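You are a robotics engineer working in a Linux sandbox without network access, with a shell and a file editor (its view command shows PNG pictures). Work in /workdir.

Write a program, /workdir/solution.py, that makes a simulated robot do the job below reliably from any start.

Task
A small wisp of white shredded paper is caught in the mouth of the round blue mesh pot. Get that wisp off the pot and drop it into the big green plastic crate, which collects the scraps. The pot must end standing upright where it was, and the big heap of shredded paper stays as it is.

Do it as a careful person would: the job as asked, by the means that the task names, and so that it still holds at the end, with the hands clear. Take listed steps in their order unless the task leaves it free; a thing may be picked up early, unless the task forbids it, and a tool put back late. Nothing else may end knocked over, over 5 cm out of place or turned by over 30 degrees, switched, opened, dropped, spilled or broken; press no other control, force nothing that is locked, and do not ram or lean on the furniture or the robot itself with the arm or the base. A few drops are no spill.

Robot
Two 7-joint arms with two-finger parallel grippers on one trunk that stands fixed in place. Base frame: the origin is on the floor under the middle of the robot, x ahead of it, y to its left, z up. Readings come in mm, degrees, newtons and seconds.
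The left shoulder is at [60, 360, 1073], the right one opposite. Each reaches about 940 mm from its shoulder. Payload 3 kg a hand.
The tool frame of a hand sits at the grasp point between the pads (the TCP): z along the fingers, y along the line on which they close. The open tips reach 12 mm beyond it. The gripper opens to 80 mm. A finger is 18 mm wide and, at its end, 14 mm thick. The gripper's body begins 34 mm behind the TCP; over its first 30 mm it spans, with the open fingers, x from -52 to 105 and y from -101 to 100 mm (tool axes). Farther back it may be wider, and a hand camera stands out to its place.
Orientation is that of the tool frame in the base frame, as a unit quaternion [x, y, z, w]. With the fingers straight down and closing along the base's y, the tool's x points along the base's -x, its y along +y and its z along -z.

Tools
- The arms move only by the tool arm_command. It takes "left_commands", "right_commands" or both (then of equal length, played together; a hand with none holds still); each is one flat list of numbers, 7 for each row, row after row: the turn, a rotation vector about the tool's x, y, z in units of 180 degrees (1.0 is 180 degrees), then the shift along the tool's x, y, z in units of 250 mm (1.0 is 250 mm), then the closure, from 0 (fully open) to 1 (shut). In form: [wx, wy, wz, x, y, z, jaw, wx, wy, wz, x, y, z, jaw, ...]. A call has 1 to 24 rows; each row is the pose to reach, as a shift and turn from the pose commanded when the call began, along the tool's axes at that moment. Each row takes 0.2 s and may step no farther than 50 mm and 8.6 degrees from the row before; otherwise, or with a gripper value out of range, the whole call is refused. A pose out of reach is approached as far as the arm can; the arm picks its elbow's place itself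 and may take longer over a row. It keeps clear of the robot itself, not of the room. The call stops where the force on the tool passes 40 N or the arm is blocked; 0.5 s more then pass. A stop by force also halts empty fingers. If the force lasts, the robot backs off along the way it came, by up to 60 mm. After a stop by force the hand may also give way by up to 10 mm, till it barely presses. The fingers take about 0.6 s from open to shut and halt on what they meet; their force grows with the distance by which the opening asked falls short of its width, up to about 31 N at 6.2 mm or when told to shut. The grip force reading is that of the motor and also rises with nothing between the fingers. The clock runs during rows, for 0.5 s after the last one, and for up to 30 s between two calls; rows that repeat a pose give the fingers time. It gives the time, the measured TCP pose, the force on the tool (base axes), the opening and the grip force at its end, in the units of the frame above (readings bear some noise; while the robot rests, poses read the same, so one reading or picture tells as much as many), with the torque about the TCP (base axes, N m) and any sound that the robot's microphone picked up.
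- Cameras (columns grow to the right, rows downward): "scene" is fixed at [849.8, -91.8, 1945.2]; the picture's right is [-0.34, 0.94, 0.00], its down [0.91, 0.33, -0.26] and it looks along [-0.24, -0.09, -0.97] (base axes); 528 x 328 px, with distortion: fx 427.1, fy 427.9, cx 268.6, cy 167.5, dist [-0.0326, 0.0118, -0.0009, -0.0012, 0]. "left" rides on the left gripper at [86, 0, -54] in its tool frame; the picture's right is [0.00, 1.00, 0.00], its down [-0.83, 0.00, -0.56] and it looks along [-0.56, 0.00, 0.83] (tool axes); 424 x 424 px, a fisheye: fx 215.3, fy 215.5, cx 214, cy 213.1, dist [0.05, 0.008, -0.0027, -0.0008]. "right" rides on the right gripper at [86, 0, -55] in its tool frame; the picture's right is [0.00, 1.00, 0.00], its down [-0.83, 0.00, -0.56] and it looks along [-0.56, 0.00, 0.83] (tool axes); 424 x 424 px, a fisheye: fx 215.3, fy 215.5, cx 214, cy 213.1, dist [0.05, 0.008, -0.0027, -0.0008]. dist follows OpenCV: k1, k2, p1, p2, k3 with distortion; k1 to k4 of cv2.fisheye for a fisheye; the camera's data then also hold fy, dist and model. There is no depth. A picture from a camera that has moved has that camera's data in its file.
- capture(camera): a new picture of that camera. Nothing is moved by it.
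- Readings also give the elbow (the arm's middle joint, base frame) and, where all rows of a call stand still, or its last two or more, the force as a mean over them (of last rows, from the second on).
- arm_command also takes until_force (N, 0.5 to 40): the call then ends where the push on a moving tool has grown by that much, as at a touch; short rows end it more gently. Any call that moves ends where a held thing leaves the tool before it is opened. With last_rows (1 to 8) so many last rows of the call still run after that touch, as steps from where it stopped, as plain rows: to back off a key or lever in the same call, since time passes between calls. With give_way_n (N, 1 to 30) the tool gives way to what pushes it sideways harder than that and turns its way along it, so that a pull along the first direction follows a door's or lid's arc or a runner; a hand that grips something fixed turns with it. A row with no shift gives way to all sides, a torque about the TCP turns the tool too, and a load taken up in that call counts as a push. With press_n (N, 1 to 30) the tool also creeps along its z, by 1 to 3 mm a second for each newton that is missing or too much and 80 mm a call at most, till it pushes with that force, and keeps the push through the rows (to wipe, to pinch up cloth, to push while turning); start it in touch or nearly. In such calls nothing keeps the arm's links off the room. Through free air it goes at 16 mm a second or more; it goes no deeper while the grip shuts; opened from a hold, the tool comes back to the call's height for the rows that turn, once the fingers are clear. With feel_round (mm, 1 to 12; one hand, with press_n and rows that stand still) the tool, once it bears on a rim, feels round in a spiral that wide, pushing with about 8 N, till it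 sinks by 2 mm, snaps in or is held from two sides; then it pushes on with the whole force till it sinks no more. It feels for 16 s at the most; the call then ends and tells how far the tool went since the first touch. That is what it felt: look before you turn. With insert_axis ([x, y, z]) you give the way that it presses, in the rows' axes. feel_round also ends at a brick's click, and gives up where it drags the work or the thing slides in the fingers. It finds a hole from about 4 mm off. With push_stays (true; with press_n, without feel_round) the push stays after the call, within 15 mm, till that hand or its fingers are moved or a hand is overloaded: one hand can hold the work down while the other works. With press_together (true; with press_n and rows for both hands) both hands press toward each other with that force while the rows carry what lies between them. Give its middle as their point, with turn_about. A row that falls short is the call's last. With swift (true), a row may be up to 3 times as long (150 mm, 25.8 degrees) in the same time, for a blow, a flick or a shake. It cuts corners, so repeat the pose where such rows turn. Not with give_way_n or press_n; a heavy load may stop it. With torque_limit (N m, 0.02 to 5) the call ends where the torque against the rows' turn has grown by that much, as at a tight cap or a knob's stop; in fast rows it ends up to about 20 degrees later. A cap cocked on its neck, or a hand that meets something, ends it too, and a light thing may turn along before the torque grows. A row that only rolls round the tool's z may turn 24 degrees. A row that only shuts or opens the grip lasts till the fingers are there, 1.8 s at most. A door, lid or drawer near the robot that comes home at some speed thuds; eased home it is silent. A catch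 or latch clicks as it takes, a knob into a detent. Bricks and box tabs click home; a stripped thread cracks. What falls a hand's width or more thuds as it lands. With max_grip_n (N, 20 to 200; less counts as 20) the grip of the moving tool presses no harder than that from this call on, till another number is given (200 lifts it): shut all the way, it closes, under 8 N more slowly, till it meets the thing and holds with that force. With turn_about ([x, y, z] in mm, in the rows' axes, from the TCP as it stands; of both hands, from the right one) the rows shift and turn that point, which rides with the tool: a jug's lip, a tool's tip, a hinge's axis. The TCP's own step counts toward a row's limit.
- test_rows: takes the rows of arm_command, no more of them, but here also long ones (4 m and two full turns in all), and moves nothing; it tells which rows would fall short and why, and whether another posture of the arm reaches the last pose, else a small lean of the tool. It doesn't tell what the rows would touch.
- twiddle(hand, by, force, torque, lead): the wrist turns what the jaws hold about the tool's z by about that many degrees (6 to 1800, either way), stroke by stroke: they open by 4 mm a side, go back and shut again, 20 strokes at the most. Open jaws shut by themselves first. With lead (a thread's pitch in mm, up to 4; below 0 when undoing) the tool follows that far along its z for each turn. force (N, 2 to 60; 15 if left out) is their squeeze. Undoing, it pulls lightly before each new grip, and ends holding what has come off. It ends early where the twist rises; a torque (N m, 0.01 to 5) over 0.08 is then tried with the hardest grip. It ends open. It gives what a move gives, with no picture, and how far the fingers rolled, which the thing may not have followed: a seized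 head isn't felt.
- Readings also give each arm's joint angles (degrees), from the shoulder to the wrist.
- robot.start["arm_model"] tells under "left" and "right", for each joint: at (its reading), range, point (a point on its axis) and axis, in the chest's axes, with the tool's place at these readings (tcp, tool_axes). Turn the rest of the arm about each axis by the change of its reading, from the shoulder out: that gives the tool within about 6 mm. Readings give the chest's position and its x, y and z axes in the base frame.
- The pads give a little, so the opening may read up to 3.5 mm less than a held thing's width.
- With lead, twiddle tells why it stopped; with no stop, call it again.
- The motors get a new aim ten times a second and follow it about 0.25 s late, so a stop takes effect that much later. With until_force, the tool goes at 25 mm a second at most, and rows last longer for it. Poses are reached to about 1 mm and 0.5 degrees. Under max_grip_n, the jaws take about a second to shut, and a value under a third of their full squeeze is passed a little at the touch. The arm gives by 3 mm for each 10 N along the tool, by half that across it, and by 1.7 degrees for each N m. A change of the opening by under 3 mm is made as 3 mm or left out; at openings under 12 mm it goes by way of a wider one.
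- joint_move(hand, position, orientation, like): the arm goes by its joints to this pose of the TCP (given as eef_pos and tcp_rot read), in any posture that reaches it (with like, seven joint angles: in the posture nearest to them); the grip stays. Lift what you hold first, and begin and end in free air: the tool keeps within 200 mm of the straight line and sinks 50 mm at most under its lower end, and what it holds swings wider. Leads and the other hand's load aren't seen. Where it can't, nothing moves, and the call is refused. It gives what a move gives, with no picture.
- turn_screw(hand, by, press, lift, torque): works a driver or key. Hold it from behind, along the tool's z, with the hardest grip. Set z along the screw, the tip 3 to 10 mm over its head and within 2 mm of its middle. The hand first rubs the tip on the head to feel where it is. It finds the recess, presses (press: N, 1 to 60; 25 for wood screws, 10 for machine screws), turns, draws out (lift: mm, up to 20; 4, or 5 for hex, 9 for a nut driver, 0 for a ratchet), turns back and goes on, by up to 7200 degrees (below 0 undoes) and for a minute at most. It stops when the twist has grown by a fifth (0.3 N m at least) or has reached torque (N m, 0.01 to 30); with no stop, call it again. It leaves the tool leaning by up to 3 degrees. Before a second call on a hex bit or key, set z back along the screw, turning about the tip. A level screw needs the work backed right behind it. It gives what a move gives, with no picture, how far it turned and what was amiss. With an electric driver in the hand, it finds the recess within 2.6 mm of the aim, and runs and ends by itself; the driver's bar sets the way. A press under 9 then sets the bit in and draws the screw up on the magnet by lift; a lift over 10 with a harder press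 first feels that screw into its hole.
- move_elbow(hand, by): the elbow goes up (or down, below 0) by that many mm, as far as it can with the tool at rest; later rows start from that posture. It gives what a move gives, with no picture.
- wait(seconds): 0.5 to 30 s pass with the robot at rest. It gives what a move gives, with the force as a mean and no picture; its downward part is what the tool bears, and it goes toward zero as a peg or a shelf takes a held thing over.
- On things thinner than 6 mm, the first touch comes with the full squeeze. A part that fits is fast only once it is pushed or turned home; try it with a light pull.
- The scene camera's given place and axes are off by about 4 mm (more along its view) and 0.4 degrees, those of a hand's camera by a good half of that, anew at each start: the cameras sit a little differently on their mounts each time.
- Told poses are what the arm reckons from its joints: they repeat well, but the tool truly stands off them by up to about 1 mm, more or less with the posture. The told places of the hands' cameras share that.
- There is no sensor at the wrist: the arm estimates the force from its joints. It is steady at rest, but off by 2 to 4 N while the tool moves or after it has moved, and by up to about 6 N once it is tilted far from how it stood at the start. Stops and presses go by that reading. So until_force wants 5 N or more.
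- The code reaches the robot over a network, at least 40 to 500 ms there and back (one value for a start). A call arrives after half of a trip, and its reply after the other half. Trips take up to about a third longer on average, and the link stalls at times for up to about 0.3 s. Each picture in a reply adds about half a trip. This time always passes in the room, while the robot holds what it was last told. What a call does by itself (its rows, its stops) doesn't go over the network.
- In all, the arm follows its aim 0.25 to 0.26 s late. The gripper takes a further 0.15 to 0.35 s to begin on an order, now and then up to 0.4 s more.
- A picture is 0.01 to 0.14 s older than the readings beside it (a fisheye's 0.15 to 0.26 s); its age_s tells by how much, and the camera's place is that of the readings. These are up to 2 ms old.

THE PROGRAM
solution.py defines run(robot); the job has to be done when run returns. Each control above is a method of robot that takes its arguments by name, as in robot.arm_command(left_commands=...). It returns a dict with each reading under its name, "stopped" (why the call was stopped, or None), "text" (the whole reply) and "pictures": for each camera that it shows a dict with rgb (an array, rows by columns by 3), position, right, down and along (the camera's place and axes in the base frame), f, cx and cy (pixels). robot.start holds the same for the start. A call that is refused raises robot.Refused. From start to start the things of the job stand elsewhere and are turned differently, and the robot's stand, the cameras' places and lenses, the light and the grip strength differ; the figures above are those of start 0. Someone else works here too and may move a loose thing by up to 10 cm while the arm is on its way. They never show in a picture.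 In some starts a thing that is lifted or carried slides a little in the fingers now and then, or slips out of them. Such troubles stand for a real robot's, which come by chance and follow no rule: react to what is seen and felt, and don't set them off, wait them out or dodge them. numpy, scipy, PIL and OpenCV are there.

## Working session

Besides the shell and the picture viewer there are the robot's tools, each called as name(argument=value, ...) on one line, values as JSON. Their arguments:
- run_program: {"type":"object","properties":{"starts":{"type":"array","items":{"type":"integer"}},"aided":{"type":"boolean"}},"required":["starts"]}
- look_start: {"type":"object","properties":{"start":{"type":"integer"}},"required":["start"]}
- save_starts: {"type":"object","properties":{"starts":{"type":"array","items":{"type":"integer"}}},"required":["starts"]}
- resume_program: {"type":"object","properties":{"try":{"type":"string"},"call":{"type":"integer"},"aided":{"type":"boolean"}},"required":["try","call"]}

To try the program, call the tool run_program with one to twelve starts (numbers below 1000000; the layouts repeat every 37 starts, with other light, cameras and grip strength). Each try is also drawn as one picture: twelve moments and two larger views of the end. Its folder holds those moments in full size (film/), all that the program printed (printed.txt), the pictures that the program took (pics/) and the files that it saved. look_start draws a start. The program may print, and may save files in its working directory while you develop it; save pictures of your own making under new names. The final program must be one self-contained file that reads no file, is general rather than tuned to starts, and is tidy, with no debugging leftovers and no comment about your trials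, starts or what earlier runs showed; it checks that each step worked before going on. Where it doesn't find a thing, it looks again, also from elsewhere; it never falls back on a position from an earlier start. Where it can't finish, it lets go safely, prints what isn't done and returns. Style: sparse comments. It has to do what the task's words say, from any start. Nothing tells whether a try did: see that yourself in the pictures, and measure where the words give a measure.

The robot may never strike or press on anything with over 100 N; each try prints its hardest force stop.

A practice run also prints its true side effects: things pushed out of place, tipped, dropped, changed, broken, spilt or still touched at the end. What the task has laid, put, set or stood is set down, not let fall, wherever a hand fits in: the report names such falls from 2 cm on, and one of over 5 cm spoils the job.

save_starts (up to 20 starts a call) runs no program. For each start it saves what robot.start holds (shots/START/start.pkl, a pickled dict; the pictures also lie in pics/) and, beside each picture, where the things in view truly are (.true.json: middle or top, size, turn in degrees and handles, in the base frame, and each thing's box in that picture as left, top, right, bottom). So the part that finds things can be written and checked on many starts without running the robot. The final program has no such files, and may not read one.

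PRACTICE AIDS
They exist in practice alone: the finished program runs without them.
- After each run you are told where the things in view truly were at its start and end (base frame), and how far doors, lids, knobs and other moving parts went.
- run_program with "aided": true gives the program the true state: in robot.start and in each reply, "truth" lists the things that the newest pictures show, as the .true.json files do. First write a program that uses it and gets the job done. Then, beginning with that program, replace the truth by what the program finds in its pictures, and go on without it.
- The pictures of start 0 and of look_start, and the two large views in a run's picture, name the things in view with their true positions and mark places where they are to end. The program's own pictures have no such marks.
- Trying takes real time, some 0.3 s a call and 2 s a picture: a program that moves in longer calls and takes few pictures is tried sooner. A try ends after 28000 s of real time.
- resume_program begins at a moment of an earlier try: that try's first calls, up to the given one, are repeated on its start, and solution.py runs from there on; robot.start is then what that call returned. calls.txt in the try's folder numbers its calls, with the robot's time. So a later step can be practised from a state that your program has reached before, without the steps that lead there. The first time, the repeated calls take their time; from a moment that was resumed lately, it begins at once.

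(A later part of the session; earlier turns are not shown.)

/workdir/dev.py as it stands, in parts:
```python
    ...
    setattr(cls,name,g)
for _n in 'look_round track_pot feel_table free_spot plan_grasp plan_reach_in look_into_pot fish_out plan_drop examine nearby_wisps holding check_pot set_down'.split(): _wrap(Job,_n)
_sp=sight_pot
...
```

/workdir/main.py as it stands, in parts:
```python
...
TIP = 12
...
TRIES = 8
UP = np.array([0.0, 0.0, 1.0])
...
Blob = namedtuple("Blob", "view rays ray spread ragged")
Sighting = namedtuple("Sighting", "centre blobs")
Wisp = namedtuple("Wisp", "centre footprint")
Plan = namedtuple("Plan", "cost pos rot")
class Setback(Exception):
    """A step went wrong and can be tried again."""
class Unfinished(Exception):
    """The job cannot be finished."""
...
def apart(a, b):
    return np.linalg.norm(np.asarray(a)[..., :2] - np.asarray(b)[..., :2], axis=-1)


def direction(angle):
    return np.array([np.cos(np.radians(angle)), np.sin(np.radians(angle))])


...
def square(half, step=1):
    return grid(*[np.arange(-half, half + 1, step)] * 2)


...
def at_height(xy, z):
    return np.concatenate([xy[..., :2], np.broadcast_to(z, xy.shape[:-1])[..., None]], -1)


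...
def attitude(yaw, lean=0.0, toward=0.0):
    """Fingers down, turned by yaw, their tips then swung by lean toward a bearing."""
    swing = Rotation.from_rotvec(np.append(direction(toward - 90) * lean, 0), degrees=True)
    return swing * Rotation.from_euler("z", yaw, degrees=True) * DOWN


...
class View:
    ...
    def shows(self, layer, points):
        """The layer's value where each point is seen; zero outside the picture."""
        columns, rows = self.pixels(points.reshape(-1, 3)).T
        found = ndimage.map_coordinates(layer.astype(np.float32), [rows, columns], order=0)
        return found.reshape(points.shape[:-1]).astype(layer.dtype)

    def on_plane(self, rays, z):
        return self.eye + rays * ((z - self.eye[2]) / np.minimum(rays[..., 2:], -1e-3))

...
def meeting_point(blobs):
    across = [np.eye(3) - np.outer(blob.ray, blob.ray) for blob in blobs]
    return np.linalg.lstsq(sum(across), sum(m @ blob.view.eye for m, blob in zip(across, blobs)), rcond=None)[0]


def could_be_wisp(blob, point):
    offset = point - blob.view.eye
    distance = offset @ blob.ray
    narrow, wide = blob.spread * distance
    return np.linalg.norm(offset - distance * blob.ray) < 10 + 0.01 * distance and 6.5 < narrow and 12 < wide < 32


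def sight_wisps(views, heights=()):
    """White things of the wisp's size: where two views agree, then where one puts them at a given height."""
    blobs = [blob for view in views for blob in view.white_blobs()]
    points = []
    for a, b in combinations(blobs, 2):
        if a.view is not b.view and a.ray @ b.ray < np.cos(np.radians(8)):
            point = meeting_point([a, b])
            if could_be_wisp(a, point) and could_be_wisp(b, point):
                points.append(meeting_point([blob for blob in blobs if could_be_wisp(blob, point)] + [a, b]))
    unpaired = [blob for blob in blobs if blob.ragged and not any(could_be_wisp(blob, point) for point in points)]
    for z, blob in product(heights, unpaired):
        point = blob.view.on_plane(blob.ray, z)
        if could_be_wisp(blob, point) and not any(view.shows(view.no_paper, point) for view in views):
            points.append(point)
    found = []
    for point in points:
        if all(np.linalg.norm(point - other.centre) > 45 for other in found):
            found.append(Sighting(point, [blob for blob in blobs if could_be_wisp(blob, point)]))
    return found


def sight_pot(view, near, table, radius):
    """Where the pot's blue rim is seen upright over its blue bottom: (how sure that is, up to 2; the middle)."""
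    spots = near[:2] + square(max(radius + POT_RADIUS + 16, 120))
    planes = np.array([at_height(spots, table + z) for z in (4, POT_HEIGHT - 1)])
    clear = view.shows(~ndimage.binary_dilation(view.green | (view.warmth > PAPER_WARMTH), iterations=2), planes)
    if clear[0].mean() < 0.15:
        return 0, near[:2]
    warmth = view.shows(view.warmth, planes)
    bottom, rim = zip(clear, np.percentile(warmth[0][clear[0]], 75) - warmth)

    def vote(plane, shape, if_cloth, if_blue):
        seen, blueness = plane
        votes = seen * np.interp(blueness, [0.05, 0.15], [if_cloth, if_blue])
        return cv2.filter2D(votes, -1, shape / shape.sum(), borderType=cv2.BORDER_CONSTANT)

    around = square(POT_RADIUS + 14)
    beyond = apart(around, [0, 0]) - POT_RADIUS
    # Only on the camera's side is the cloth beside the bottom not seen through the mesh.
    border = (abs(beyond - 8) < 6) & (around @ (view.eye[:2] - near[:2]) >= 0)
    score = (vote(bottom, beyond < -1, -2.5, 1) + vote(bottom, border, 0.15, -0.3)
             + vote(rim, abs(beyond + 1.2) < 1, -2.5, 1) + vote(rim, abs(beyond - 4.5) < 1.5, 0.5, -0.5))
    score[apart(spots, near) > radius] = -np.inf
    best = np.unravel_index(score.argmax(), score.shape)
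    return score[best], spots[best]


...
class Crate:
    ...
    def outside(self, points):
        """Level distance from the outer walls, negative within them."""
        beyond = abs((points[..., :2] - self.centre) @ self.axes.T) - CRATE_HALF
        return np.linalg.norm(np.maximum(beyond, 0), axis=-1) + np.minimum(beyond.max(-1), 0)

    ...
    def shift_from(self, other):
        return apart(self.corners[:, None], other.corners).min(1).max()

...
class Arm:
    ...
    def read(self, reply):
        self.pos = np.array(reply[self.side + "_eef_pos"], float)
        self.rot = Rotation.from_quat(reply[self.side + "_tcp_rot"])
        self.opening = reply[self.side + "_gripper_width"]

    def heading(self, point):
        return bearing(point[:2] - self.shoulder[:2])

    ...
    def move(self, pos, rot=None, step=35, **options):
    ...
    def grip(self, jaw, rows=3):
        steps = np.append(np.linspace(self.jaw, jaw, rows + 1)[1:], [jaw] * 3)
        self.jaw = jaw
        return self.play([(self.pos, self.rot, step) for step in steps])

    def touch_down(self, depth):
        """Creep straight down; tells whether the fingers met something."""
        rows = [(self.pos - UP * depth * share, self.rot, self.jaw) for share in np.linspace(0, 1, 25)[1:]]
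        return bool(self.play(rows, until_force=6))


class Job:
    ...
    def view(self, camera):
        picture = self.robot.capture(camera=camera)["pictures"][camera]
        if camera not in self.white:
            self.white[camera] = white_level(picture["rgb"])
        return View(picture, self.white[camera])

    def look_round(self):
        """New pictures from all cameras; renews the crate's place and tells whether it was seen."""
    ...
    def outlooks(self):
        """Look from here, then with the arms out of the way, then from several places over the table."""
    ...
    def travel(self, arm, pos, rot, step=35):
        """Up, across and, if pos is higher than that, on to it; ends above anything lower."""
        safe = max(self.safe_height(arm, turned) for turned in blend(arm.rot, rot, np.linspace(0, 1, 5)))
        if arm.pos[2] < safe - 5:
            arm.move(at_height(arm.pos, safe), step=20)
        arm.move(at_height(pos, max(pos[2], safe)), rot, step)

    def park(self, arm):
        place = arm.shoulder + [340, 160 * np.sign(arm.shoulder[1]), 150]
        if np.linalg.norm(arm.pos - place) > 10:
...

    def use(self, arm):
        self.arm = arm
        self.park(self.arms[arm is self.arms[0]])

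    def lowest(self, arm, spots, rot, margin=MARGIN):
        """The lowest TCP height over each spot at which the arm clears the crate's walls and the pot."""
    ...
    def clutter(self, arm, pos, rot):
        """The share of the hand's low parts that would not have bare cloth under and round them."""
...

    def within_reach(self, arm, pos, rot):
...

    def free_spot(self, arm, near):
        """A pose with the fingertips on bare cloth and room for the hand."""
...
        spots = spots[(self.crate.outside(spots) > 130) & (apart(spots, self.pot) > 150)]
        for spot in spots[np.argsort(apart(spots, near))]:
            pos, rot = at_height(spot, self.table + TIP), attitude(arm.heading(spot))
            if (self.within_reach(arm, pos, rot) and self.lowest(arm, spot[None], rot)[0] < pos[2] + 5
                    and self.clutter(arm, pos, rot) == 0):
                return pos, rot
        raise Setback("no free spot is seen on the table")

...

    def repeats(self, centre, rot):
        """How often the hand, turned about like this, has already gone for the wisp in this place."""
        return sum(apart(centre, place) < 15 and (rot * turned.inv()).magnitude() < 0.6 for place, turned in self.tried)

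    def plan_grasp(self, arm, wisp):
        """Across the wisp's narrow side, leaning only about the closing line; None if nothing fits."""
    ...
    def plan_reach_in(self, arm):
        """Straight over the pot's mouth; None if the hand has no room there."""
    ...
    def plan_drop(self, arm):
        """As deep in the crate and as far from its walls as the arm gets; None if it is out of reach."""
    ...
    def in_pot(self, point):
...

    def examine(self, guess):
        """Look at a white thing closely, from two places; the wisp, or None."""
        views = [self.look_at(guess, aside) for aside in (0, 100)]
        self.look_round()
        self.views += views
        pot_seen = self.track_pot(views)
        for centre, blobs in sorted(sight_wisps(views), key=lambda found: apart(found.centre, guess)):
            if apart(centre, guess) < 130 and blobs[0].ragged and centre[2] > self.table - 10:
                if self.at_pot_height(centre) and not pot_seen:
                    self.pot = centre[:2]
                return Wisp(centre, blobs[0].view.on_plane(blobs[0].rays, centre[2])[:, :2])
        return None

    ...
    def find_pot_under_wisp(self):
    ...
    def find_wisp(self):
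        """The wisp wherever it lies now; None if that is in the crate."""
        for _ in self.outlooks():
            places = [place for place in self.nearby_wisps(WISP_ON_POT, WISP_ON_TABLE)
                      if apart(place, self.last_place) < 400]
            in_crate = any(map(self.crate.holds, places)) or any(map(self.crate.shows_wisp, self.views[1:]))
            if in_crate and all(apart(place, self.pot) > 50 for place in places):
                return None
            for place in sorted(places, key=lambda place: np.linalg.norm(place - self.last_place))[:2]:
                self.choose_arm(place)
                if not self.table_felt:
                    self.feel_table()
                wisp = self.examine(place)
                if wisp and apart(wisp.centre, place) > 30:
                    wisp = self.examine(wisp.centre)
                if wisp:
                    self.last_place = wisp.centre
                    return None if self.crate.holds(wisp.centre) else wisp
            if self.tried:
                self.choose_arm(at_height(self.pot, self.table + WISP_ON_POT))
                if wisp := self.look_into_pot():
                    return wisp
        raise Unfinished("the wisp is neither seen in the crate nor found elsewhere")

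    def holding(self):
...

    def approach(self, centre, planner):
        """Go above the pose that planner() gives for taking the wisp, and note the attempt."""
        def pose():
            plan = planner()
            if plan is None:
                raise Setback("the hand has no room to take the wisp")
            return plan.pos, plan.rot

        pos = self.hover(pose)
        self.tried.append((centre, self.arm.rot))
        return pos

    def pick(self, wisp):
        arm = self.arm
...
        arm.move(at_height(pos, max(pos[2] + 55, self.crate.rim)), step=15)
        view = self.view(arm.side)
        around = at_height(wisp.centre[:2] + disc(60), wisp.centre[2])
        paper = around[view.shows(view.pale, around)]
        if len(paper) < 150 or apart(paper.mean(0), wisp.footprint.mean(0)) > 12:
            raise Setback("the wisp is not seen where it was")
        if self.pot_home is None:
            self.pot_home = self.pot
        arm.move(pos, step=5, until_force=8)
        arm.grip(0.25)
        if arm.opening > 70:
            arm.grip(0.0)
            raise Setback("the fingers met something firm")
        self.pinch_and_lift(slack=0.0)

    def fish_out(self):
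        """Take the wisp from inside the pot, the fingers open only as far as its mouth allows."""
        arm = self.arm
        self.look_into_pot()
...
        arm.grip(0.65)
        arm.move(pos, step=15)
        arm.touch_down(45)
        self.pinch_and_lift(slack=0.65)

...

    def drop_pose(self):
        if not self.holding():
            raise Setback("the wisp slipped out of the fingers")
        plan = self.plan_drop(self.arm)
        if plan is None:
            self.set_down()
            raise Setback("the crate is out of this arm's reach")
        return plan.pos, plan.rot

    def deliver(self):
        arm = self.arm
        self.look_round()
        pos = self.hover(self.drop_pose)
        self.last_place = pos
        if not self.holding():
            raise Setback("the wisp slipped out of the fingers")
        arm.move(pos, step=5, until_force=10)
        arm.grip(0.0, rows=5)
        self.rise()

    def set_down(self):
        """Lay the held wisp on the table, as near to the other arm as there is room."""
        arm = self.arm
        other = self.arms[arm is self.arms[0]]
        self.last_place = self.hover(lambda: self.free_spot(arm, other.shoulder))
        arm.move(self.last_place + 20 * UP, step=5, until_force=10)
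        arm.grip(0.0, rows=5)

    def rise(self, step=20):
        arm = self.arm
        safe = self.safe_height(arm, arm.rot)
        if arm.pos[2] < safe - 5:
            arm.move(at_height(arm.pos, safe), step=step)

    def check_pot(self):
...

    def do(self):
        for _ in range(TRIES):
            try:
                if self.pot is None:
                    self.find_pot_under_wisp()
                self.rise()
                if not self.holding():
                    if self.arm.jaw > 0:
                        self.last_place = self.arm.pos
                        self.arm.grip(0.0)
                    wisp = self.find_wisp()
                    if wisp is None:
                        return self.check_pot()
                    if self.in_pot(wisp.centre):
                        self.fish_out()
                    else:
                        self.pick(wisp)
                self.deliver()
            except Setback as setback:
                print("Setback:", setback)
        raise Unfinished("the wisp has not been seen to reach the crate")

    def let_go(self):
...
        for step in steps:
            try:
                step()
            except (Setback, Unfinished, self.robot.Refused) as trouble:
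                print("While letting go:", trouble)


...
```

```bash
cd /workdir && python - <<'EOF'
s=open('main.py').read()
def rep(a,b,n=1):
    global s
    assert s.count(a)==n,(s.count(a),a)
    s=s.replace(a,b)
def between(a,b,new):
    global s
    i=s.index(a); j=s.index(b,i); s=s[:i]+new+s[j:]
between('    def free_spot(','    def repeats','''    def plan_free_spot(self, arm, near):
        """The fingertips on bare cloth, with room for the hand; None if no such spot is seen."""
        spots = self.pot + square(300, 25).reshape(-1, 2)
        spots = spots[(self.crate.outside(spots) > 130) & (apart(spots, self.pot) > 150)]
        for spot in spots[np.argsort(apart(spots, near))]:
            pos, rot = at_height(spot, self.table + TIP), attitude(arm.heading(spot))
            if (self.within_reach(arm, pos, rot) and self.lowest(arm, spot[None], rot)[0] < pos[2] + 5
                    and self.clutter(arm, pos, rot) == 0):
                return Plan(apart(spot, near), pos, rot)
        return None

    def hover(self, planner, *aim):
        """Go above the pose that the planner gives, planning anew while things are being moved."""
        for _ in range(4):
            crate, pot = self.crate, self.pot
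            plan = planner(self.arm, *aim)
            if plan is None:
                raise Setback("the hand has no room there")
            self.travel(self.arm, plan.pos, plan.rot, step=25)
            if self.look_round() and self.crate.shift_from(crate) < 12 and apart(self.pot, pot) < 20:
                return plan.pos
        raise Setback("the crate or the pot is not seen at rest")

    def feel_table(self):
        """The cameras give heights to some mm only; passing just over the pot's rim needs better."""
        arms = sorted(self.arms, key=lambda arm: apart(arm.shoulder, self.pot))
        arm = next((arm for _ in self.outlooks() for arm in arms if self.plan_free_spot(arm, self.pot)), None)
        if arm is None:
            raise Unfinished("the wisp was not moved: there is no free spot to feel the table's height")
        self.use(arm)
        pos = self.hover(self.plan_free_spot, self.pot)
        arm.move(pos + 70 * UP, step=20)
        arm.move(pos + 28 * UP, step=5, until_force=10)
        touched = arm.touch_down(42)
        table = arm.pos[2] - TIP
        if not touched or abs(table - self.table) > 22:
            raise Setback("the table was not felt where it is seen")
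        self.table, self.table_felt = table, True
        self.crate = Crate(*self.crate.centre, self.crate.yaw, table)
        self.rise()

''')
rep('''                if not self.table_felt:
                    self.feel_table()
''','')
between('    def approach(','    def pick','')
rep('''        pos = self.approach(wisp.centre, lambda: self.plan_grasp(arm, wisp))
''','''        pos = self.hover(self.plan_grasp, wisp)
        self.tried.append((wisp.centre, arm.rot))
''')
rep('''        pos = self.approach(self.pot, lambda: self.plan_reach_in(arm))
''','''        pos = self.hover(self.plan_reach_in)
        self.tried.append((self.pot, arm.rot))
''')
between('    def drop_pose(','    def rise','''    def deliver(self):
        arm = self.arm
        self.look_round()
        if self.plan_drop(arm) is None:
            self.set_down()
            raise Setback("the crate is out of this arm's reach")
        self.last_place = self.hover(self.plan_drop)
        if not self.holding():
            raise Setback("the wisp slipped out of the fingers")
        arm.move(self.last_place, step=5, until_force=10)
        arm.grip(0.0, rows=5)

    def set_down(self):
        """Lay the held wisp on the table, as near to the other arm as there is room."""
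        arm = self.arm
        self.last_place = self.hover(self.plan_free_spot, self.other(arm).shoulder)
        arm.move(self.last_place + 20 * UP, step=5, until_force=10)
        arm.grip(0.0, rows=5)

''')
rep('''    def use(self, arm):
        self.arm = arm
        self.park(self.arms[arm is self.arms[0]])
''','''    def other(self, arm):
        return self.arms[arm is self.arms[0]]

    def use(self, arm):
        self.arm = arm
        self.park(self.other(arm))
''')
between('    def do(self):','    def let_go','''    def get_wisp(self):
        """Take the wisp in the fingers; False if it lies in the crate."""
        if self.arm.jaw > 0:
            self.last_place = self.arm.pos
            self.arm.grip(0.0)
        wisp = self.find_wisp()
        if wisp and self.in_pot(wisp.centre):
            self.fish_out()
        elif wisp:
            self.pick(wisp)
        return wisp is not None

    def do(self):
        for _ in range(TRIES):
            try:
                self.rise()
                if self.pot is None:
                    self.find_pot_under_wisp()
                if not self.table_felt:
                    self.feel_table()
                if not (self.holding() or self.get_wisp()):
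                    return self.check_pot()
                self.deliver()
            except Setback as setback:
                print("Setback:", setback)
        raise Unfinished("the wisp has not been seen to reach the crate")

''')
open('main.py','w').write(s)
d=open('dev.py').read().replace('feel_table free_spot','feel_table plan_free_spot'); open('dev.py','w').write(d)
EOF
cat > x5.py <<'EOF'

def _kind(job):
    k=int(round(job.robot.start['left_eef_pos'][0]*10))
    return KINDS[k%len(KINDS)], direction(k*37.0)
_pk=Job.pick
def _p(self,w):
    kind,u=_kind(self)
    if kind=='pot' and not hasattr(self,'spoofed'):
        self.spoofed=1; d=u*(25+int(abs(u[0])*1000)%70); print('SPOOF pot',d)
        self.pot=self.pot+d; w=Wisp(w.centre+np.append(d,0),w.footprint+d)
    return _pk(self,w)
Job.pick=_p
def _hv(self,plan,*a,_h=Job.hover):
    kind,u=_kind(self)
    if kind=='crate' and plan==self.plan_drop and not hasattr(self,'spoofed'):
        self.spoofed=1; self.crate=Crate(*(self.crate.centre+u*100),self.crate.yaw+20,self.table); print('SPOOF crate',u*100)
    return _h(self,plan,*a)
Job.hover=_hv
_ca=Job.choose_arm
def _c(self,centre):
    if _kind(self)[0]=='right' and not hasattr(self,'spoofed'): self.spoofed=1; print('RIGHT'); return self.use(self.arms[1])
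    return _ca(self,centre)
Job.choose_arm=_c
KINDS=['pot','right','crate','crate','pot','right']
EOF
python dev.py x5.py && python -c "import solution"
```

```text
(no output)
```

run_program(starts=[320,321,322,323,324,325,326,327,328,329,330,331], aided=true)

```text
start 320: the program ran to its end; ended at 132 s after 64 calls; force stops 0; side effects: none; picture: runs/026_start320/film.png
truly, at the start (base frame, mm): wisp of shredded paper middle [680.0, 160.0, 865.0], turned -90.0 degrees; delivery crate middle [703.0, -193.0, 845.0], turned 22.0 degrees
truly, at the end (base frame, mm): wisp of shredded paper middle [731.0, -167.0, 792.0]; delivery crate middle [703.0, -193.0, 845.0], turned 22.0 degrees
truly, parts that move: upper blank right front tab turns from 90 (shut) to 0 (open) degrees: -0 at the start, -0 to -0 on the way, -0 at the end; lower blank right front tab turns from 90 (shut) to 0 (open) degrees: -0 at the start, -0 to -0 on the way, -0 at the end; tape roll turns from 0 (shut) to 360 (open) degrees: -0 at the start, -0 to -0 on the way, -0 at the end; upper blank right wall turns from 90 (shut) to 0 (open) degrees: 0 at the start, 0 to 0 on the way, 0 at the end; lower blank right wall turns from 90 (shut) to 0 (open) degrees: 0 at the start, 0 to 0 on the way, 0 at the end
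RIGHT
Done: the wisp lies in the crate and the pot stands in its place.

start 321: the program ran to its end; ended at 113 s after 75 calls; force stops 0; side effects: none; picture: runs/026_start321/film.png
truly, at the start (base frame, mm): wisp of shredded paper middle [680.0, 160.0, 865.0], turned -90.0 degrees; delivery crate middle [731.0, -110.0, 845.0], turned -22.0 degrees
truly, at the end (base frame, mm): wisp of shredded paper middle [668.0, -90.0, 790.0]; delivery crate middle [731.0, -110.0, 845.0], turned -22.0 degrees
truly, parts that move: upper blank right front tab turns from 90 (shut) to 0 (open) degrees: -0 at the start, -0 to -0 on the way, -0 at the end; lower blank right front tab turns from 90 (shut) to 0 (open) degrees: -0 at the start, -0 to -0 on the way, -0 at the end; upper blank right wall turns from 90 (shut) to 0 (open) degrees: 0 at the start, 0 to 0 on the way, 0 at the end; tape roll turns from 0 (shut) to 360 (open) degrees: -0 at the start, -0 to -0 on the way, -0 at the end; lower blank right wall turns from 90 (shut) to 0 (open) degrees: 0 at the start, 0 to 0 on the way, 0 at the end
SPOOF pot [ 50.5 -45.5]
Setback: the wisp is not seen where it was
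Done: the wisp lies in the crate and the pot stands in its place.

start 322: the program ran to its end; ended at 117 s after 61 calls; force stops 0; side effects: none; picture: runs/026_start322/film.png
truly, at the start (base frame, mm): wisp of shredded paper middle [680.0, 160.0, 865.0], turned -90.0 degrees; delivery crate middle [685.0, -271.0, 845.0], turned -126.0 degrees; pen pot middle [680.0, 160.0, 809.0], turned -90.0 degrees
truly, at the end (base frame, mm): wisp of shredded paper middle [733.0, -266.0, 792.0]; delivery crate middle [685.0, -271.0, 845.0], turned -126.0 degrees
truly, parts that move: upper blank right front tab turns from 90 (shut) to 0 (open) degrees: -0 at the start, -0 to -0 on the way, -0 at the end; lower blank right front tab turns from 90 (shut) to 0 (open) degrees: -0 at the start, -0 to -0 on the way, -0 at the end; tape roll turns from 0 (shut) to 360 (open) degrees: -0 at the start, -0 to -0 on the way, -0 at the end; upper blank right wall turns from 90 (shut) to 0 (open) degrees: 0 at the start, 0 to 0 on the way, 0 at the end
SPOOF crate [99.  13.9]
Done: the wisp lies in the crate and the pot stands in its place.

start 323: the program ran to its end; ended at 109 s after 62 calls; force stops 0; side effects: none; picture: runs/026_start323/film.png
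truly, at the start (base frame, mm): wisp of shredded paper middle [680.0, 210.0, 865.0], turned -90.0 degrees; delivery crate middle [676.0, -109.0, 845.0], turned 97.0 degrees; pen pot middle [680.0, 210.0, 809.0], turned -90.0 degrees
truly, at the end (base frame, mm): wisp of shredded paper middle [666.0, -59.0, 792.0]; delivery crate middle [676.0, -109.0, 845.0], turned 97.0 degrees
truly, parts that move: upper blank right front tab turns from 90 (shut) to 0 (open) degrees: -0 at the start, -0 to -0 on the way, -0 at the end; lower blank right front tab turns from 90 (shut) to 0 (open) degrees: -0 at the start, -0 to -0 on the way, -0 at the end; tape roll turns from 0 (shut) to 360 (open) degrees: -0 at the start, -0 to -0 on the way, -0 at the end; upper blank right wall turns from 90 (shut) to 0 (open) degrees: 0 at the start, 0 to 0 on the way, 0 at the end
SPOOF crate [-83.9  54.5]
Done: the wisp lies in the crate and the pot stands in its place.

start 324: the program ran to its end; ended at 124 s after 75 calls; force stops 0; side effects: none; picture: runs/026_start324/film.png
truly, at the start (base frame, mm): wisp of shredded paper middle [630.0, 160.0, 865.0], turned -90.0 degrees; delivery crate middle [643.0, -135.0, 845.0], turned 15.0 degrees; pen pot middle [630.0, 160.0, 809.0], turned -90.0 degrees; gift with a red bow middle [910.0, 257.0, 859.0], turned -89.0 degrees
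truly, at the end (base frame, mm): wisp of shredded paper middle [634.0, -133.0, 792.0]; delivery crate middle [643.0, -135.0, 845.0], turned 15.0 degrees
truly, parts that move: upper blank right front tab turns from 90 (shut) to 0 (open) degrees: -0 at the start, -0 to -0 on the way, -0 at the end; lower blank right front tab turns from 90 (shut) to 0 (open) degrees: -0 at the start, -0 to -0 on the way, -0 at the end; tape roll turns from 0 (shut) to 360 (open) degrees: -0 at the start, -0 to -0 on the way, -0 at the end; upper blank right wall turns from 90 (shut) to 0 (open) degrees: 0 at the start, 0 to 0 on the way, 0 at the end
SPOOF pot [62.8 20.4]
Setback: the wisp is not seen where it was
Done: the wisp lies in the crate and the pot stands in its place.

start 325: the program ran to its end; ended at 119 s after 61 calls; force stops 0; side effects: none; picture: runs/026_start325/film.png
truly, at the start (base frame, mm): wisp of shredded paper middle [680.0, 210.0, 865.0], turned -90.0 degrees; delivery crate middle [703.0, -140.0, 845.0], turned 11.0 degrees; pen pot middle [680.0, 210.0, 809.0], turned -90.0 degrees
truly, at the end (base frame, mm): wisp of shredded paper middle [730.0, -140.0, 789.0]; delivery crate middle [703.0, -140.0, 845.0], turned 11.0 degrees
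truly, parts that move: upper blank right front tab turns from 90 (shut) to 0 (open) degrees: -0 at the start, -0 to -0 on the way, -0 at the end; lower blank right front tab turns from 90 (shut) to 0 (open) degrees: -0 at the start, -0 to -0 on the way, -0 at the end; tape roll turns from 0 (shut) to 360 (open) degrees: -0 at the start, -0 to -0 on the way, -0 at the end; upper blank right wall turns from 90 (shut) to 0 (open) degrees: 0 at the start, 0 to 0 on the way, 0 at the end
RIGHT
Done: the wisp lies in the crate and the pot stands in its place.

start 326: the program ran to its end; ended at 106 s after 59 calls; force stops 0; side effects: none; picture: runs/026_start326/film.png
truly, at the start (base frame, mm): wisp of shredded paper middle [680.0, 110.0, 865.0], turned -90.0 degrees; delivery crate middle [739.0, -202.0, 845.0], turned -118.0 degrees
truly, at the end (base frame, mm): wisp of shredded paper middle [764.0, -156.0, 789.0]; delivery crate middle [739.0, -202.0, 845.0], turned -118.0 degrees
truly, parts that move: upper blank right front tab turns from 90 (shut) to 0 (open) degrees: -0 at the start, -0 to -0 on the way, -0 at the end; lower blank right front tab turns from 90 (shut) to 0 (open) degrees: -0 at the start, -0 to -0 on the way, -0 at the end; upper blank right wall turns from 90 (shut) to 0 (open) degrees: 0 at the start, 0 to 0 on the way, 0 at the end
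RIGHT
Done: the wisp lies in the crate and the pot stands in its place.

start 327: the program ran to its end; ended at 135 s after 61 calls; force stops 0; side effects: none; picture: runs/026_start327/film.png
truly, at the start (base frame, mm): wisp of shredded paper middle [630.0, 210.0, 865.0], turned -90.0 degrees; delivery crate middle [709.0, -230.0, 845.0], turned 1.0 degrees; pen pot middle [630.0, 210.0, 809.0], turned -90.0 degrees
truly, at the end (base frame, mm): wisp of shredded paper middle [663.0, -227.0, 792.0]; delivery crate middle [709.0, -230.0, 845.0], turned 1.0 degrees
RIGHT
Done: the wisp lies in the crate and the pot stands in its place.

start 328: the program ran to its end; ended at 95 s after 61 calls; force stops 0; side effects: none; picture: runs/026_start328/film.png
truly, at the start (base frame, mm): wisp of shredded paper middle [630.0, 160.0, 865.0], turned -90.0 degrees; delivery crate middle [662.0, -326.0, 845.0], turned 10.0 degrees; pen pot middle [630.0, 160.0, 809.0], turned -90.0 degrees
truly, at the end (base frame, mm): wisp of shredded paper middle [689.0, -387.0, 792.0]; delivery crate middle [662.0, -326.0, 845.0], turned 10.0 degrees
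SPOOF crate [84.8 53. ]
Done: the wisp lies in the crate and the pot stands in its place.

start 329: the program ran to its end; ended at 131 s after 75 calls; force stops 0; side effects: none; picture: runs/026_start329/film.png
truly, at the start (base frame, mm): wisp of shredded paper middle [730.0, 210.0, 865.0], turned -90.0 degrees; delivery crate middle [762.0, -81.0, 845.0], turned -5.0 degrees; pen pot middle [730.0, 210.0, 809.0], turned -90.0 degrees
truly, at the end (base frame, mm): wisp of shredded paper middle [728.0, -80.0, 792.0]; delivery crate middle [762.0, -81.0, 845.0], turned -5.0 degrees
truly, parts that move: upper blank right front tab turns from 90 (shut) to 0 (open) degrees: -0 at the start, -0 to -0 on the way, -0 at the end; lower blank right front tab turns from 90 (shut) to 0 (open) degrees: -0 at the start, -0 to -0 on the way, -0 at the end; tape roll turns from 0 (shut) to 360 (open) degrees: -0 at the start, -0 to -0 on the way, -0 at the end; upper blank right wall turns from 90 (shut) to 0 (open) degrees: 0 at the start, 0 to 0 on the way, 0 at the end
SPOOF pot [32.9 74. ]
Setback: the wisp is not seen where it was
Done: the wisp lies in the crate and the pot stands in its place.

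start 330: the program ran to its end; ended at 131 s after 79 calls; force stops 0; side effects: none; picture: runs/026_start330/film.png
truly, at the start (base frame, mm): wisp of shredded paper middle [630.0, 210.0, 865.0], turned -90.0 degrees; delivery crate middle [659.0, -193.0, 845.0], turned 20.0 degrees; pen pot middle [630.0, 210.0, 809.0], turned -90.0 degrees
truly, at the end (base frame, mm): wisp of shredded paper middle [641.0, -187.0, 787.0]; delivery crate middle [659.0, -193.0, 845.0], turned 20.0 degrees
truly, parts that move: upper blank right front tab turns from 90 (shut) to 0 (open) degrees: -0 at the start, -0 to -0 on the way, -0 at the end; lower blank right front tab turns from 90 (shut) to 0 (open) degrees: -0 at the start, -0 to -0 on the way, -0 at the end; upper blank right wall turns from 90 (shut) to 0 (open) degrees: 0 at the start, 0 to 0 on the way, 0 at the end; tape roll turns from 0 (shut) to 360 (open) degrees: -0 at the start, -0 to -0 on the way, -0 at the end
SPOOF pot [38.8 -4.1]
Setback: the wisp is not seen where it was
Done: the wisp lies in the crate and the pot stands in its place.

start 331: the program ran to its end; ended at 117 s after 73 calls; force stops 0; side effects: none; picture: runs/026_start331/film.png
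truly, at the start (base frame, mm): wisp of shredded paper middle [730.0, 160.0, 865.0], turned -90.0 degrees; delivery crate middle [766.0, -232.0, 845.0], turned -137.0 degrees; pen pot middle [730.0, 160.0, 809.0], turned -90.0 degrees
truly, at the end (base frame, mm): wisp of shredded paper middle [795.0, -298.0, 792.0]; delivery crate middle [766.0, -232.0, 845.0], turned -137.0 degrees
truly, parts that move: upper blank right front tab turns from 90 (shut) to 0 (open) degrees: -0 at the start, -0 to -0 on the way, -0 at the end; lower blank right front tab turns from 90 (shut) to 0 (open) degrees: -0 at the start, -0 to -0 on the way, -0 at the end; tape roll turns from 0 (shut) to 360 (open) degrees: -0 at the start, -0 to -0 on the way, -0 at the end; upper blank right wall turns from 90 (shut) to 0 (open) degrees: 0 at the start, 0 to 0 on the way, 0 at the end
SPOOF pot [-25.6 -11.4]
Setback: the wisp is not seen where it was
Done: the wisp lies in the crate and the pot stands in its place.
```

```bash
cd /workdir && python - <<'EOF'
s=open('main.py').read()
def rep(a,b,n=1):
    global s
    assert s.count(a)==n,(s.count(a),a)
    s=s.replace(a,b)
def between(a,b,new):
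    global s
    i=s.index(a); j=s.index(b,i); s=s[:i]+new+s[j:]
rep('Sighting = namedtuple("Sighting", "centre blobs")','Sighting = namedtuple("Sighting", "centre blob")')
between('    points = []\n    for a, b in combinations','def sight_pot','''    sightings = []
    for a, b in combinations(blobs, 2):
        if a.view is not b.view and a.ray @ b.ray < np.cos(np.radians(8)):
            point = meeting_point([a, b])
            if could_be_wisp(a, point) and could_be_wisp(b, point):
                agreeing = [blob for blob in blobs if could_be_wisp(blob, point)]
                sightings.append(Sighting(meeting_point(agreeing), agreeing[0]))
    unpaired = [blob for blob in blobs if not any(could_be_wisp(blob, centre) for centre, _ in sightings)]
    for z, blob in product(heights, unpaired):
        point = blob.view.on_plane(blob.ray, z)
        if blob.ragged and could_be_wisp(blob, point) and not any(view.shows(view.no_paper, point) for view in views):
            sightings.append(Sighting(point, blob))
    distinct = []
    for sighting in sightings:
        if all(np.linalg.norm(sighting.centre - other.centre) > 45 for other in distinct):
            distinct.append(sighting)
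    return distinct


''')
rep('for centre, blobs in sorted(','for centre, blob in sorted(')
rep('blobs[0].ragged and centre[2]','blob.ragged and centre[2]')
rep('blobs[0].view.on_plane(blobs[0].rays, centre[2])','blob.view.on_plane(blob.rays, centre[2])')
rep('if in_crate and all(','if self.tried and in_crate and all(')
open('main.py','w').write(s)
EOF
awk 'length>120{print FILENAME": "FNR": "length}' main.py; python -m pyflakes main.py 2>&1 | head; sed -n '/^class Job/,$p' main.py
```

```text
main.py: 548: 121
python3.13: No module named pyflakes
class Job:
    def __init__(self, robot):
        self.robot = robot
        self.arms = [Arm(robot, "left"), Arm(robot, "right")]
        self.white = {name: white_level(picture["rgb"]) for name, picture in robot.start["pictures"].items()}
        self.crate = self.table = self.pot = self.pot_home = self.last_place = None
        self.table_felt = False
        self.views = []
        self.tried = []

    def view(self, camera):
        picture = self.robot.capture(camera=camera)["pictures"][camera]
        if camera not in self.white:
            self.white[camera] = white_level(picture["rgb"])
        return View(picture, self.white[camera])

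    def look_round(self):
        """New pictures from all cameras; renews the crate's place and tells whether it was seen."""
        self.views = [self.view(camera) for camera in ("scene", "left", "right")]
        crate = sight_crate(self.views, self.table)
        if crate:
            self.crate, self.table = crate, crate.table
        if self.pot is not None:
            self.track_pot(self.views)
        return crate is not None

    def track_pot(self, views, at_least=0.95):
        """Renew the pot's place from those views that are near enough; tells whether it was seen."""
        near = [view for view in views if np.linalg.norm(view.eye - at_height(self.pot, self.table)) < 450]
        sure, middle = max((sight_pot(view, self.pot, self.table, 130) for view in near),
                           key=lambda found: found[0], default=(0, None))
        if sure > at_least:
            self.pot = middle
        return sure > at_least

    def outlooks(self):
        """Look from here, then with the arms out of the way, then from several places over the table."""
        yield self.look_round()
        for arm in self.arms:
            self.park(arm)
        yield self.look_round()
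        for x, y in ((520, 200), (520, -200), (680, 50), (680, -200), (620, 400)):
            self.use(self.arms[y < 0])
            self.travel(self.arm, np.array([x, y, self.arm.shoulder[2] + 100]), attitude(0))
            yield self.look_round()

    def safe_height(self, arm, rot):
        """The TCP height at which hand and wisp pass over everything on the table."""
        if self.crate is None:
            return arm.shoulder[2]
        offsets, radii = arm.shape(arm.pos, rot)
        return self.crate.rim + 35 + max(WISP_HANGS, (radii - offsets[:, 2]).max())

    def travel(self, arm, pos, rot, step=35):
        """Up, across and, if pos is higher than that, on to it; ends above anything lower."""
        safe = max(self.safe_height(arm, turned) for turned in blend(arm.rot, rot, np.linspace(0, 1, 5)))
        if arm.pos[2] < safe - 5:
            arm.move(at_height(arm.pos, safe), step=20)
        arm.move(at_height(pos, max(pos[2], safe)), rot, step)

    def park(self, arm):
        place = arm.shoulder + [340, 160 * np.sign(arm.shoulder[1]), 150]
        if np.linalg.norm(arm.pos - place) > 10:
            self.travel(arm, place, attitude(0))

    def other(self, arm):
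        return self.arms[arm is self.arms[0]]

    def use(self, arm):
        self.arm = arm
        self.park(self.other(arm))

    def lowest(self, arm, spots, rot, margin=MARGIN):
        """The lowest TCP height over each spot at which the arm clears the crate's walls and the pot."""
        offsets, radii = arm.shape(at_height(spots.mean(0), self.table + 80), rot)
        xy = spots[:, None] + offsets[:, :2]
        at_wall = abs(self.crate.outside(xy) + CRATE_WALL / 2) < CRATE_WALL / 2 + margin + radii
        ground = np.where(at_wall, self.crate.rim + 10, self.table + 2)
        at_pot = apart(xy, self.pot) < POT_RADIUS + margin + radii
        ground = np.where(at_pot, np.maximum(ground, self.table + POT_HEIGHT + RIM_GAP), ground)
        return (ground + radii - offsets[:, 2]).max(1)

    def clutter(self, arm, pos, rot):
        """The share of the hand's low parts that would not have bare cloth under and round them."""
        points = pos + arm.shape(pos, rot)[0] + grid([-MARGIN, MARGIN], [-MARGIN, MARGIN], [0]).reshape(4, 1, 3)
        bare = np.any([view.shows(view.cloth, at_height(points, self.table)) for view in self.views], 0)
        return np.mean((points[..., 2] < self.table + CRATE_HEIGHT) & ~bare)

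    def within_reach(self, arm, pos, rot):
        return arm.reaches(pos, rot) & arm.reaches(at_height(pos, self.safe_height(arm, rot)), rot)

    def plan_free_spot(self, arm, near):
        """The fingertips on bare cloth, with room for the hand; None if no such spot is seen."""
        spots = self.pot + square(300, 25).reshape(-1, 2)
        spots = spots[(self.crate.outside(spots) > 130) & (apart(spots, self.pot) > 150)]
        for spot in spots[np.argsort(apart(spots, near))]:
            pos, rot = at_height(spot, self.table + TIP), attitude(arm.heading(spot))
            if (self.within_reach(arm, pos, rot) and self.lowest(arm, spot[None], rot)[0] < pos[2] + 5
                    and self.clutter(arm, pos, rot) == 0):
                return Plan(apart(spot, near), pos, rot)
        return None

    def hover(self, planner, *aim):
        """Go above the pose that the planner gives, planning anew while things are being moved."""
        for _ in range(4):
            crate, pot = self.crate, self.pot
            plan = planner(self.arm, *aim)
            if plan is None:
                raise Setback("the hand has no room there")
            self.travel(self.arm, plan.pos, plan.rot, step=25)
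            if self.look_round() and self.crate.shift_from(crate) < 12 and apart(self.pot, pot) < 20:
                return plan.pos
        raise Setback("the crate or the pot is not seen at rest")

    def feel_table(self):
        """The cameras give heights to some mm only; passing just over the pot's rim needs better."""
        arms = sorted(self.arms, key=lambda arm: apart(arm.shoulder, self.pot))
        arm = next((arm for _ in self.outlooks() for arm in arms if self.plan_free_spot(arm, self.pot)), None)
        if arm is None:
            raise Unfinished("the wisp was not moved: there is no free spot to feel the table's height")
        self.use(arm)
        pos = self.hover(self.plan_free_spot, self.pot)
        arm.move(pos + 70 * UP, step=20)
        arm.move(pos + 28 * UP, step=5, until_force=10)
        touched = arm.touch_down(42)
        table = arm.pos[2] - TIP
        if not touched or abs(table - self.table) > 22:
            raise Setback("the table was not felt where it is seen")
        self.table, self.table_felt = table, True
        self.crate = Crate(*self.crate.centre, self.crate.yaw, table)
        self.rise()

    def repeats(self, centre, rot):
        """How often the hand, turned about like this, has already gone for the wisp in this place."""
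        return sum(apart(centre, place) < 15 and (rot * turned.inv()).magnitude() < 0.6 for place, turned in self.tried)

    def plan_grasp(self, arm, wisp):
        """Across the wisp's narrow side, leaning only about the closing line; None if nothing fits."""
        slides, margins = grid([0, -11, 11, -22, 22], [MARGIN, MARGIN / 2]).reshape(-1, 2).T
        plans = []
        for turn in range(-110, 111, 5):
            yaw = arm.heading(wisp.centre) + turn
            axes = np.array([direction(yaw), direction(yaw + 90)])
            along, across = axes @ wisp.footprint.T
            middle = np.percentile(along, [2, 98]).mean()
            strip = across[abs(along - middle) < 14]
            edges = np.percentile(strip if len(strip) else across, [0.5, 99.5])
            spots = np.outer(middle + slides, axes[0]) + edges.mean() * axes[1]
            for lean in (0, -12, 12, -24, 24, -36, 36):
                rot = attitude(yaw, lean, yaw)
                poses = at_height(spots, np.maximum(self.lowest(arm, spots, rot, margins[:, None]), wisp.centre[2] - 10))
                effort = np.ptp(edges) + 0.1 * np.ptp(across) + 0.4 * abs(lean) + 0.02 * abs(turn)
                costs = 3 * poses[:, 2] + effort + abs(slides) + 2 * (MARGIN - margins)
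                costs[(poses[:, 2] > wisp.centre[2] + 18) | ~self.within_reach(arm, poses, rot)] = np.inf
                if np.isfinite(costs.min()):
                    pos = poses[costs.argmin()]
                    doubt = 60 * self.clutter(arm, pos, rot) + 20 * self.repeats(wisp.centre, rot)
                    plans.append(Plan(costs.min() + doubt, pos, rot))
        return min(plans, key=lambda plan: plan.cost, default=None)

    def plan_reach_in(self, arm):
        """Straight over the pot's mouth; None if the hand has no room there."""
        pos = at_height(self.pot, self.table + POT_HEIGHT + 25)
        plans = []
        for turn in range(-110, 111, 5):
            rot = attitude(arm.heading(pos) + turn)
            if self.lowest(arm, pos[None, :2], rot)[0] < pos[2] and self.within_reach(arm, pos, rot):
                plans.append(Plan(self.repeats(pos, rot) + (rot * arm.rot.inv()).magnitude() / 10, pos, rot))
        return min(plans, key=lambda plan: plan.cost, default=None)

    def plan_drop(self, arm):
        """As deep in the crate and as far from its walls as the arm gets; None if it is out of reach."""
        crate = self.crate
        spots = crate.centre + grid(np.linspace(-120, 120, 17), np.linspace(-70, 70, 11)).reshape(-1, 2) @ crate.axes
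        heading = arm.heading(crate.centre)
        plans = []
        for turn, lean in product(range(-105, 106, 15), (0, 10, 20, 30, 40, 50)):
            rot = attitude(heading + turn, lean, heading)
            poses = at_height(spots, np.maximum(self.lowest(arm, spots, rot), self.table + CRATE_FLOOR + 35))
            effort = 0.5 * lean + 6 * np.degrees(0.01 * (arm.rot.inv() * rot).magnitude())
            costs = poses[:, 2] + effort + 0.9 * crate.outside(spots) + 0.05 * apart(spots, arm.pos)
            costs[~self.within_reach(arm, poses, rot)] = np.inf
            if np.isfinite(costs.min()):
                plans.append(Plan(costs.min(), poses[costs.argmin()], rot))
        return min(plans, key=lambda plan: plan.cost, default=None)

    def choose_arm(self, centre):
        def cost(arm):
            grasp = self.plan_grasp(arm, Wisp(centre, centre[:2] + disc(35)))
            if grasp is None:
                return 1e6 + apart(centre, arm.shoulder)
            return grasp.cost + 0.2 * apart(centre, arm.shoulder) + (0 if self.plan_drop(arm) else 100)

        self.use(min(self.arms, key=cost))

    def look_at(self, point, aside):
        """A picture from the hand, over the point or that far beside it, away from the crate."""
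        arm = self.arm
        heading = arm.heading(point)
        yaw = heading + np.clip((bearing(self.crate.centre - point[:2]) - heading + 180) % 360 - 180, -100, 100)
        for lean in range(0, 51, 10):
            rot = attitude(yaw, lean, heading)
            spot = point[:2] - aside * direction(yaw) - rot.apply(HAND_CAMERA)[:2]
            pos = at_height(spot, max(point[2] + 135, self.safe_height(arm, rot)))
            if arm.reaches(pos, rot):
                break
        self.travel(arm, pos, rot)
        return self.view(arm.side)

    def at_pot_height(self, point):
        return abs(point[2] - self.table - WISP_ON_POT) < 40

    def in_pot(self, point):
        return apart(point, self.pot) < POT_RADIUS - 10 and point[2] < self.table + POT_HEIGHT + 2

    def examine(self, guess):
        """Look at a white thing closely, from two places; the wisp, or None."""
        views = [self.look_at(guess, aside) for aside in (0, 100)]
        self.look_round()
        self.views += views
        pot_seen = self.track_pot(views)
        for centre, blob in sorted(sight_wisps(views), key=lambda found: apart(found.centre, guess)):
            if apart(centre, guess) < 130 and blob.ragged and centre[2] > self.table - 10:
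                if self.at_pot_height(centre) and not pot_seen:
                    self.pot = centre[:2]
                return Wisp(centre, blob.view.on_plane(blob.rays, centre[2])[:, :2])
        return None

    def look_into_pot(self):
        """The wisp if it has sunk into the pot, else None."""
        view = self.look_at(at_height(self.pot, self.table + POT_HEIGHT), 0)
        pot_seen = self.track_pot([view], 0.7)
        inside = at_height(self.pot + disc(POT_RADIUS - 10), self.table + POT_HEIGHT / 2)
        return Wisp(inside.mean(0), inside[:, :2]) if pot_seen and view.shows(view.pale, inside).mean() > 0.15 else None

    def nearby_wisps(self, *heights):
        """Where the last pictures may show the wisp, within the arms' range."""
        places = [found.centre for found in sight_wisps(self.views, [self.table + z for z in heights])]
        return [place for place in places if self.table - 15 < place[2] < self.crate.rim + 40
                and min(apart(place, arm.shoulder) for arm in self.arms) < ARM_RANGE]

    def find_pot_under_wisp(self):
        for seen in self.outlooks():
            places = filter(self.at_pot_height, self.nearby_wisps(WISP_ON_POT) if seen else [])
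            scores = [(sight_pot(view, place, self.table, 24)[0], place) for place in places for view in self.views]
            sure, place = max(scores, key=lambda found: found[0], default=(0, None))
            if sure > 0.25:
                self.pot, self.last_place = place[:2], place
                return
        raise Unfinished("the wisp was not moved: the crate, or the pot with the wisp, was not found")

    def find_wisp(self):
        """The wisp wherever it lies now; None if that is in the crate."""
        for _ in self.outlooks():
            places = [place for place in self.nearby_wisps(WISP_ON_POT, WISP_ON_TABLE)
                      if apart(place, self.last_place) < 400]
            in_crate = any(map(self.crate.holds, places)) or any(map(self.crate.shows_wisp, self.views[1:]))
            if self.tried and in_crate and all(apart(place, self.pot) > 50 for place in places):
                return None
            for place in sorted(places, key=lambda place: np.linalg.norm(place - self.last_place))[:2]:
                self.choose_arm(place)
                wisp = self.examine(place)
                if wisp and apart(wisp.centre, place) > 30:
                    wisp = self.examine(wisp.centre)
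                if wisp:
                    self.last_place = wisp.centre
                    return None if self.crate.holds(wisp.centre) else wisp
            if self.tried:
                self.choose_arm(at_height(self.pot, self.table + WISP_ON_POT))
                if wisp := self.look_into_pot():
                    return wisp
        raise Unfinished("the wisp is neither seen in the crate nor found elsewhere")

    def holding(self):
        arm = self.arm
        if arm.jaw < 1:
            return False
        if arm.opening > 0.6:
            return True
        view = self.view(arm.side)
        beside_pads = arm.pos + arm.rot.apply(grid(range(20, 36, 3), range(-15, 16, 3), [0, 5]).reshape(-1, 3))
        return view.shows(view.pale, beside_pads).mean() > 0.25

    def pick(self, wisp):
        arm = self.arm
        pos = self.hover(self.plan_grasp, wisp)
        self.tried.append((wisp.centre, arm.rot))
        arm.move(at_height(pos, max(pos[2] + 55, self.crate.rim)), step=15)
        view = self.view(arm.side)
        around = at_height(wisp.centre[:2] + disc(60), wisp.centre[2])
        paper = around[view.shows(view.pale, around)]
        if len(paper) < 150 or apart(paper.mean(0), wisp.footprint.mean(0)) > 12:
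            raise Setback("the wisp is not seen where it was")
        if self.pot_home is None:
            self.pot_home = self.pot
        arm.move(pos, step=5, until_force=8)
        arm.grip(0.25)
        if arm.opening > 70:
            arm.grip(0.0)
            raise Setback("the fingers met something firm")
        self.pinch_and_lift(slack=0.0)

    def fish_out(self):
        """Take the wisp from inside the pot, the fingers open only as far as its mouth allows."""
        arm = self.arm
        self.look_into_pot()
        pos = self.hover(self.plan_reach_in)
        self.tried.append((self.pot, arm.rot))
        arm.grip(0.65)
        arm.move(pos, step=15)
        arm.touch_down(45)
        self.pinch_and_lift(slack=0.65)

    def pinch_and_lift(self, slack):
        """Lift in stages, and let go again if the pot comes along."""
        arm = self.arm
        start = arm.pos
        arm.grip(1.0, rows=5)
        view = self.view(arm.side)
        for lift in (25, 55):
            arm.move(start + lift * UP, step=4)
            before, view = view, self.view(arm.side)
            if apart(start, self.pot) < POT_RADIUS + MARGIN and pot_followed(before, view, self.pot, self.table):
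                arm.move(start, step=3)
                arm.grip(slack)
                raise Setback("the pot came along with the wisp")
        self.rise(step=8)
        if not self.holding():
            raise Setback("the fingers came up empty")

    def deliver(self):
        arm = self.arm
        self.look_round()
        if self.plan_drop(arm) is None:
            self.set_down()
            raise Setback("the crate is out of this arm's reach")
        self.last_place = self.hover(self.plan_drop)
        if not self.holding():
            raise Setback("the wisp slipped out of the fingers")
        arm.move(self.last_place, step=5, until_force=10)
        arm.grip(0.0, rows=5)

    def set_down(self):
        """Lay the held wisp on the table, as near to the other arm as there is room."""
        arm = self.arm
        self.last_place = self.hover(self.plan_free_spot, self.other(arm).shoulder)
        arm.move(self.last_place + 20 * UP, step=5, until_force=10)
        arm.grip(0.0, rows=5)

    def rise(self, step=20):
        arm = self.arm
        safe = self.safe_height(arm, arm.rot)
        if arm.pos[2] < safe - 5:
            arm.move(at_height(arm.pos, safe), step=step)

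    def check_pot(self):
        for aside in (100, 0, 180):
            view = self.look_at(at_height(self.pot, self.table + POT_HEIGHT), aside)
            standing = self.track_pot([view], 1.35)
            if standing:
                break
        self.park(self.arm)
        if not standing:
            raise Unfinished("the wisp is in the crate, but the pot is not seen standing")
        if self.pot_home is not None and apart(self.pot, self.pot_home) > 45:
            raise Unfinished("the wisp is in the crate, but the pot is not where it stood")

    def get_wisp(self):
        """Take the wisp in the fingers; False if it lies in the crate."""
        if self.arm.jaw > 0:
            self.last_place = self.arm.pos
            self.arm.grip(0.0)
        wisp = self.find_wisp()
        if wisp and self.in_pot(wisp.centre):
            self.fish_out()
        elif wisp:
            self.pick(wisp)
        return wisp is not None

    def do(self):
        for _ in range(TRIES):
            try:
                self.rise()
                if self.pot is None:
                    self.find_pot_under_wisp()
                if not self.table_felt:
                    self.feel_table()
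                if not (self.holding() or self.get_wisp()):
                    return self.check_pot()
                self.deliver()
            except Setback as setback:
                print("Setback:", setback)
        raise Unfinished("the wisp has not been seen to reach the crate")

    def let_go(self):
        steps = (self.rise, lambda: self.holding() and self.set_down(), lambda: self.arm.grip(0.0), self.rise)
        for step in steps:
            try:
                step()
            except (Setback, Unfinished, self.robot.Refused) as trouble:
                print("While letting go:", trouble)


def run(robot):
    job = Job(robot)
    try:
        job.do()
        print("Done: the wisp lies in the crate and the pot stands in its place.")
    except (Unfinished, robot.Refused) as reason:
        job.let_go()
        print("Not done:", reason)
```

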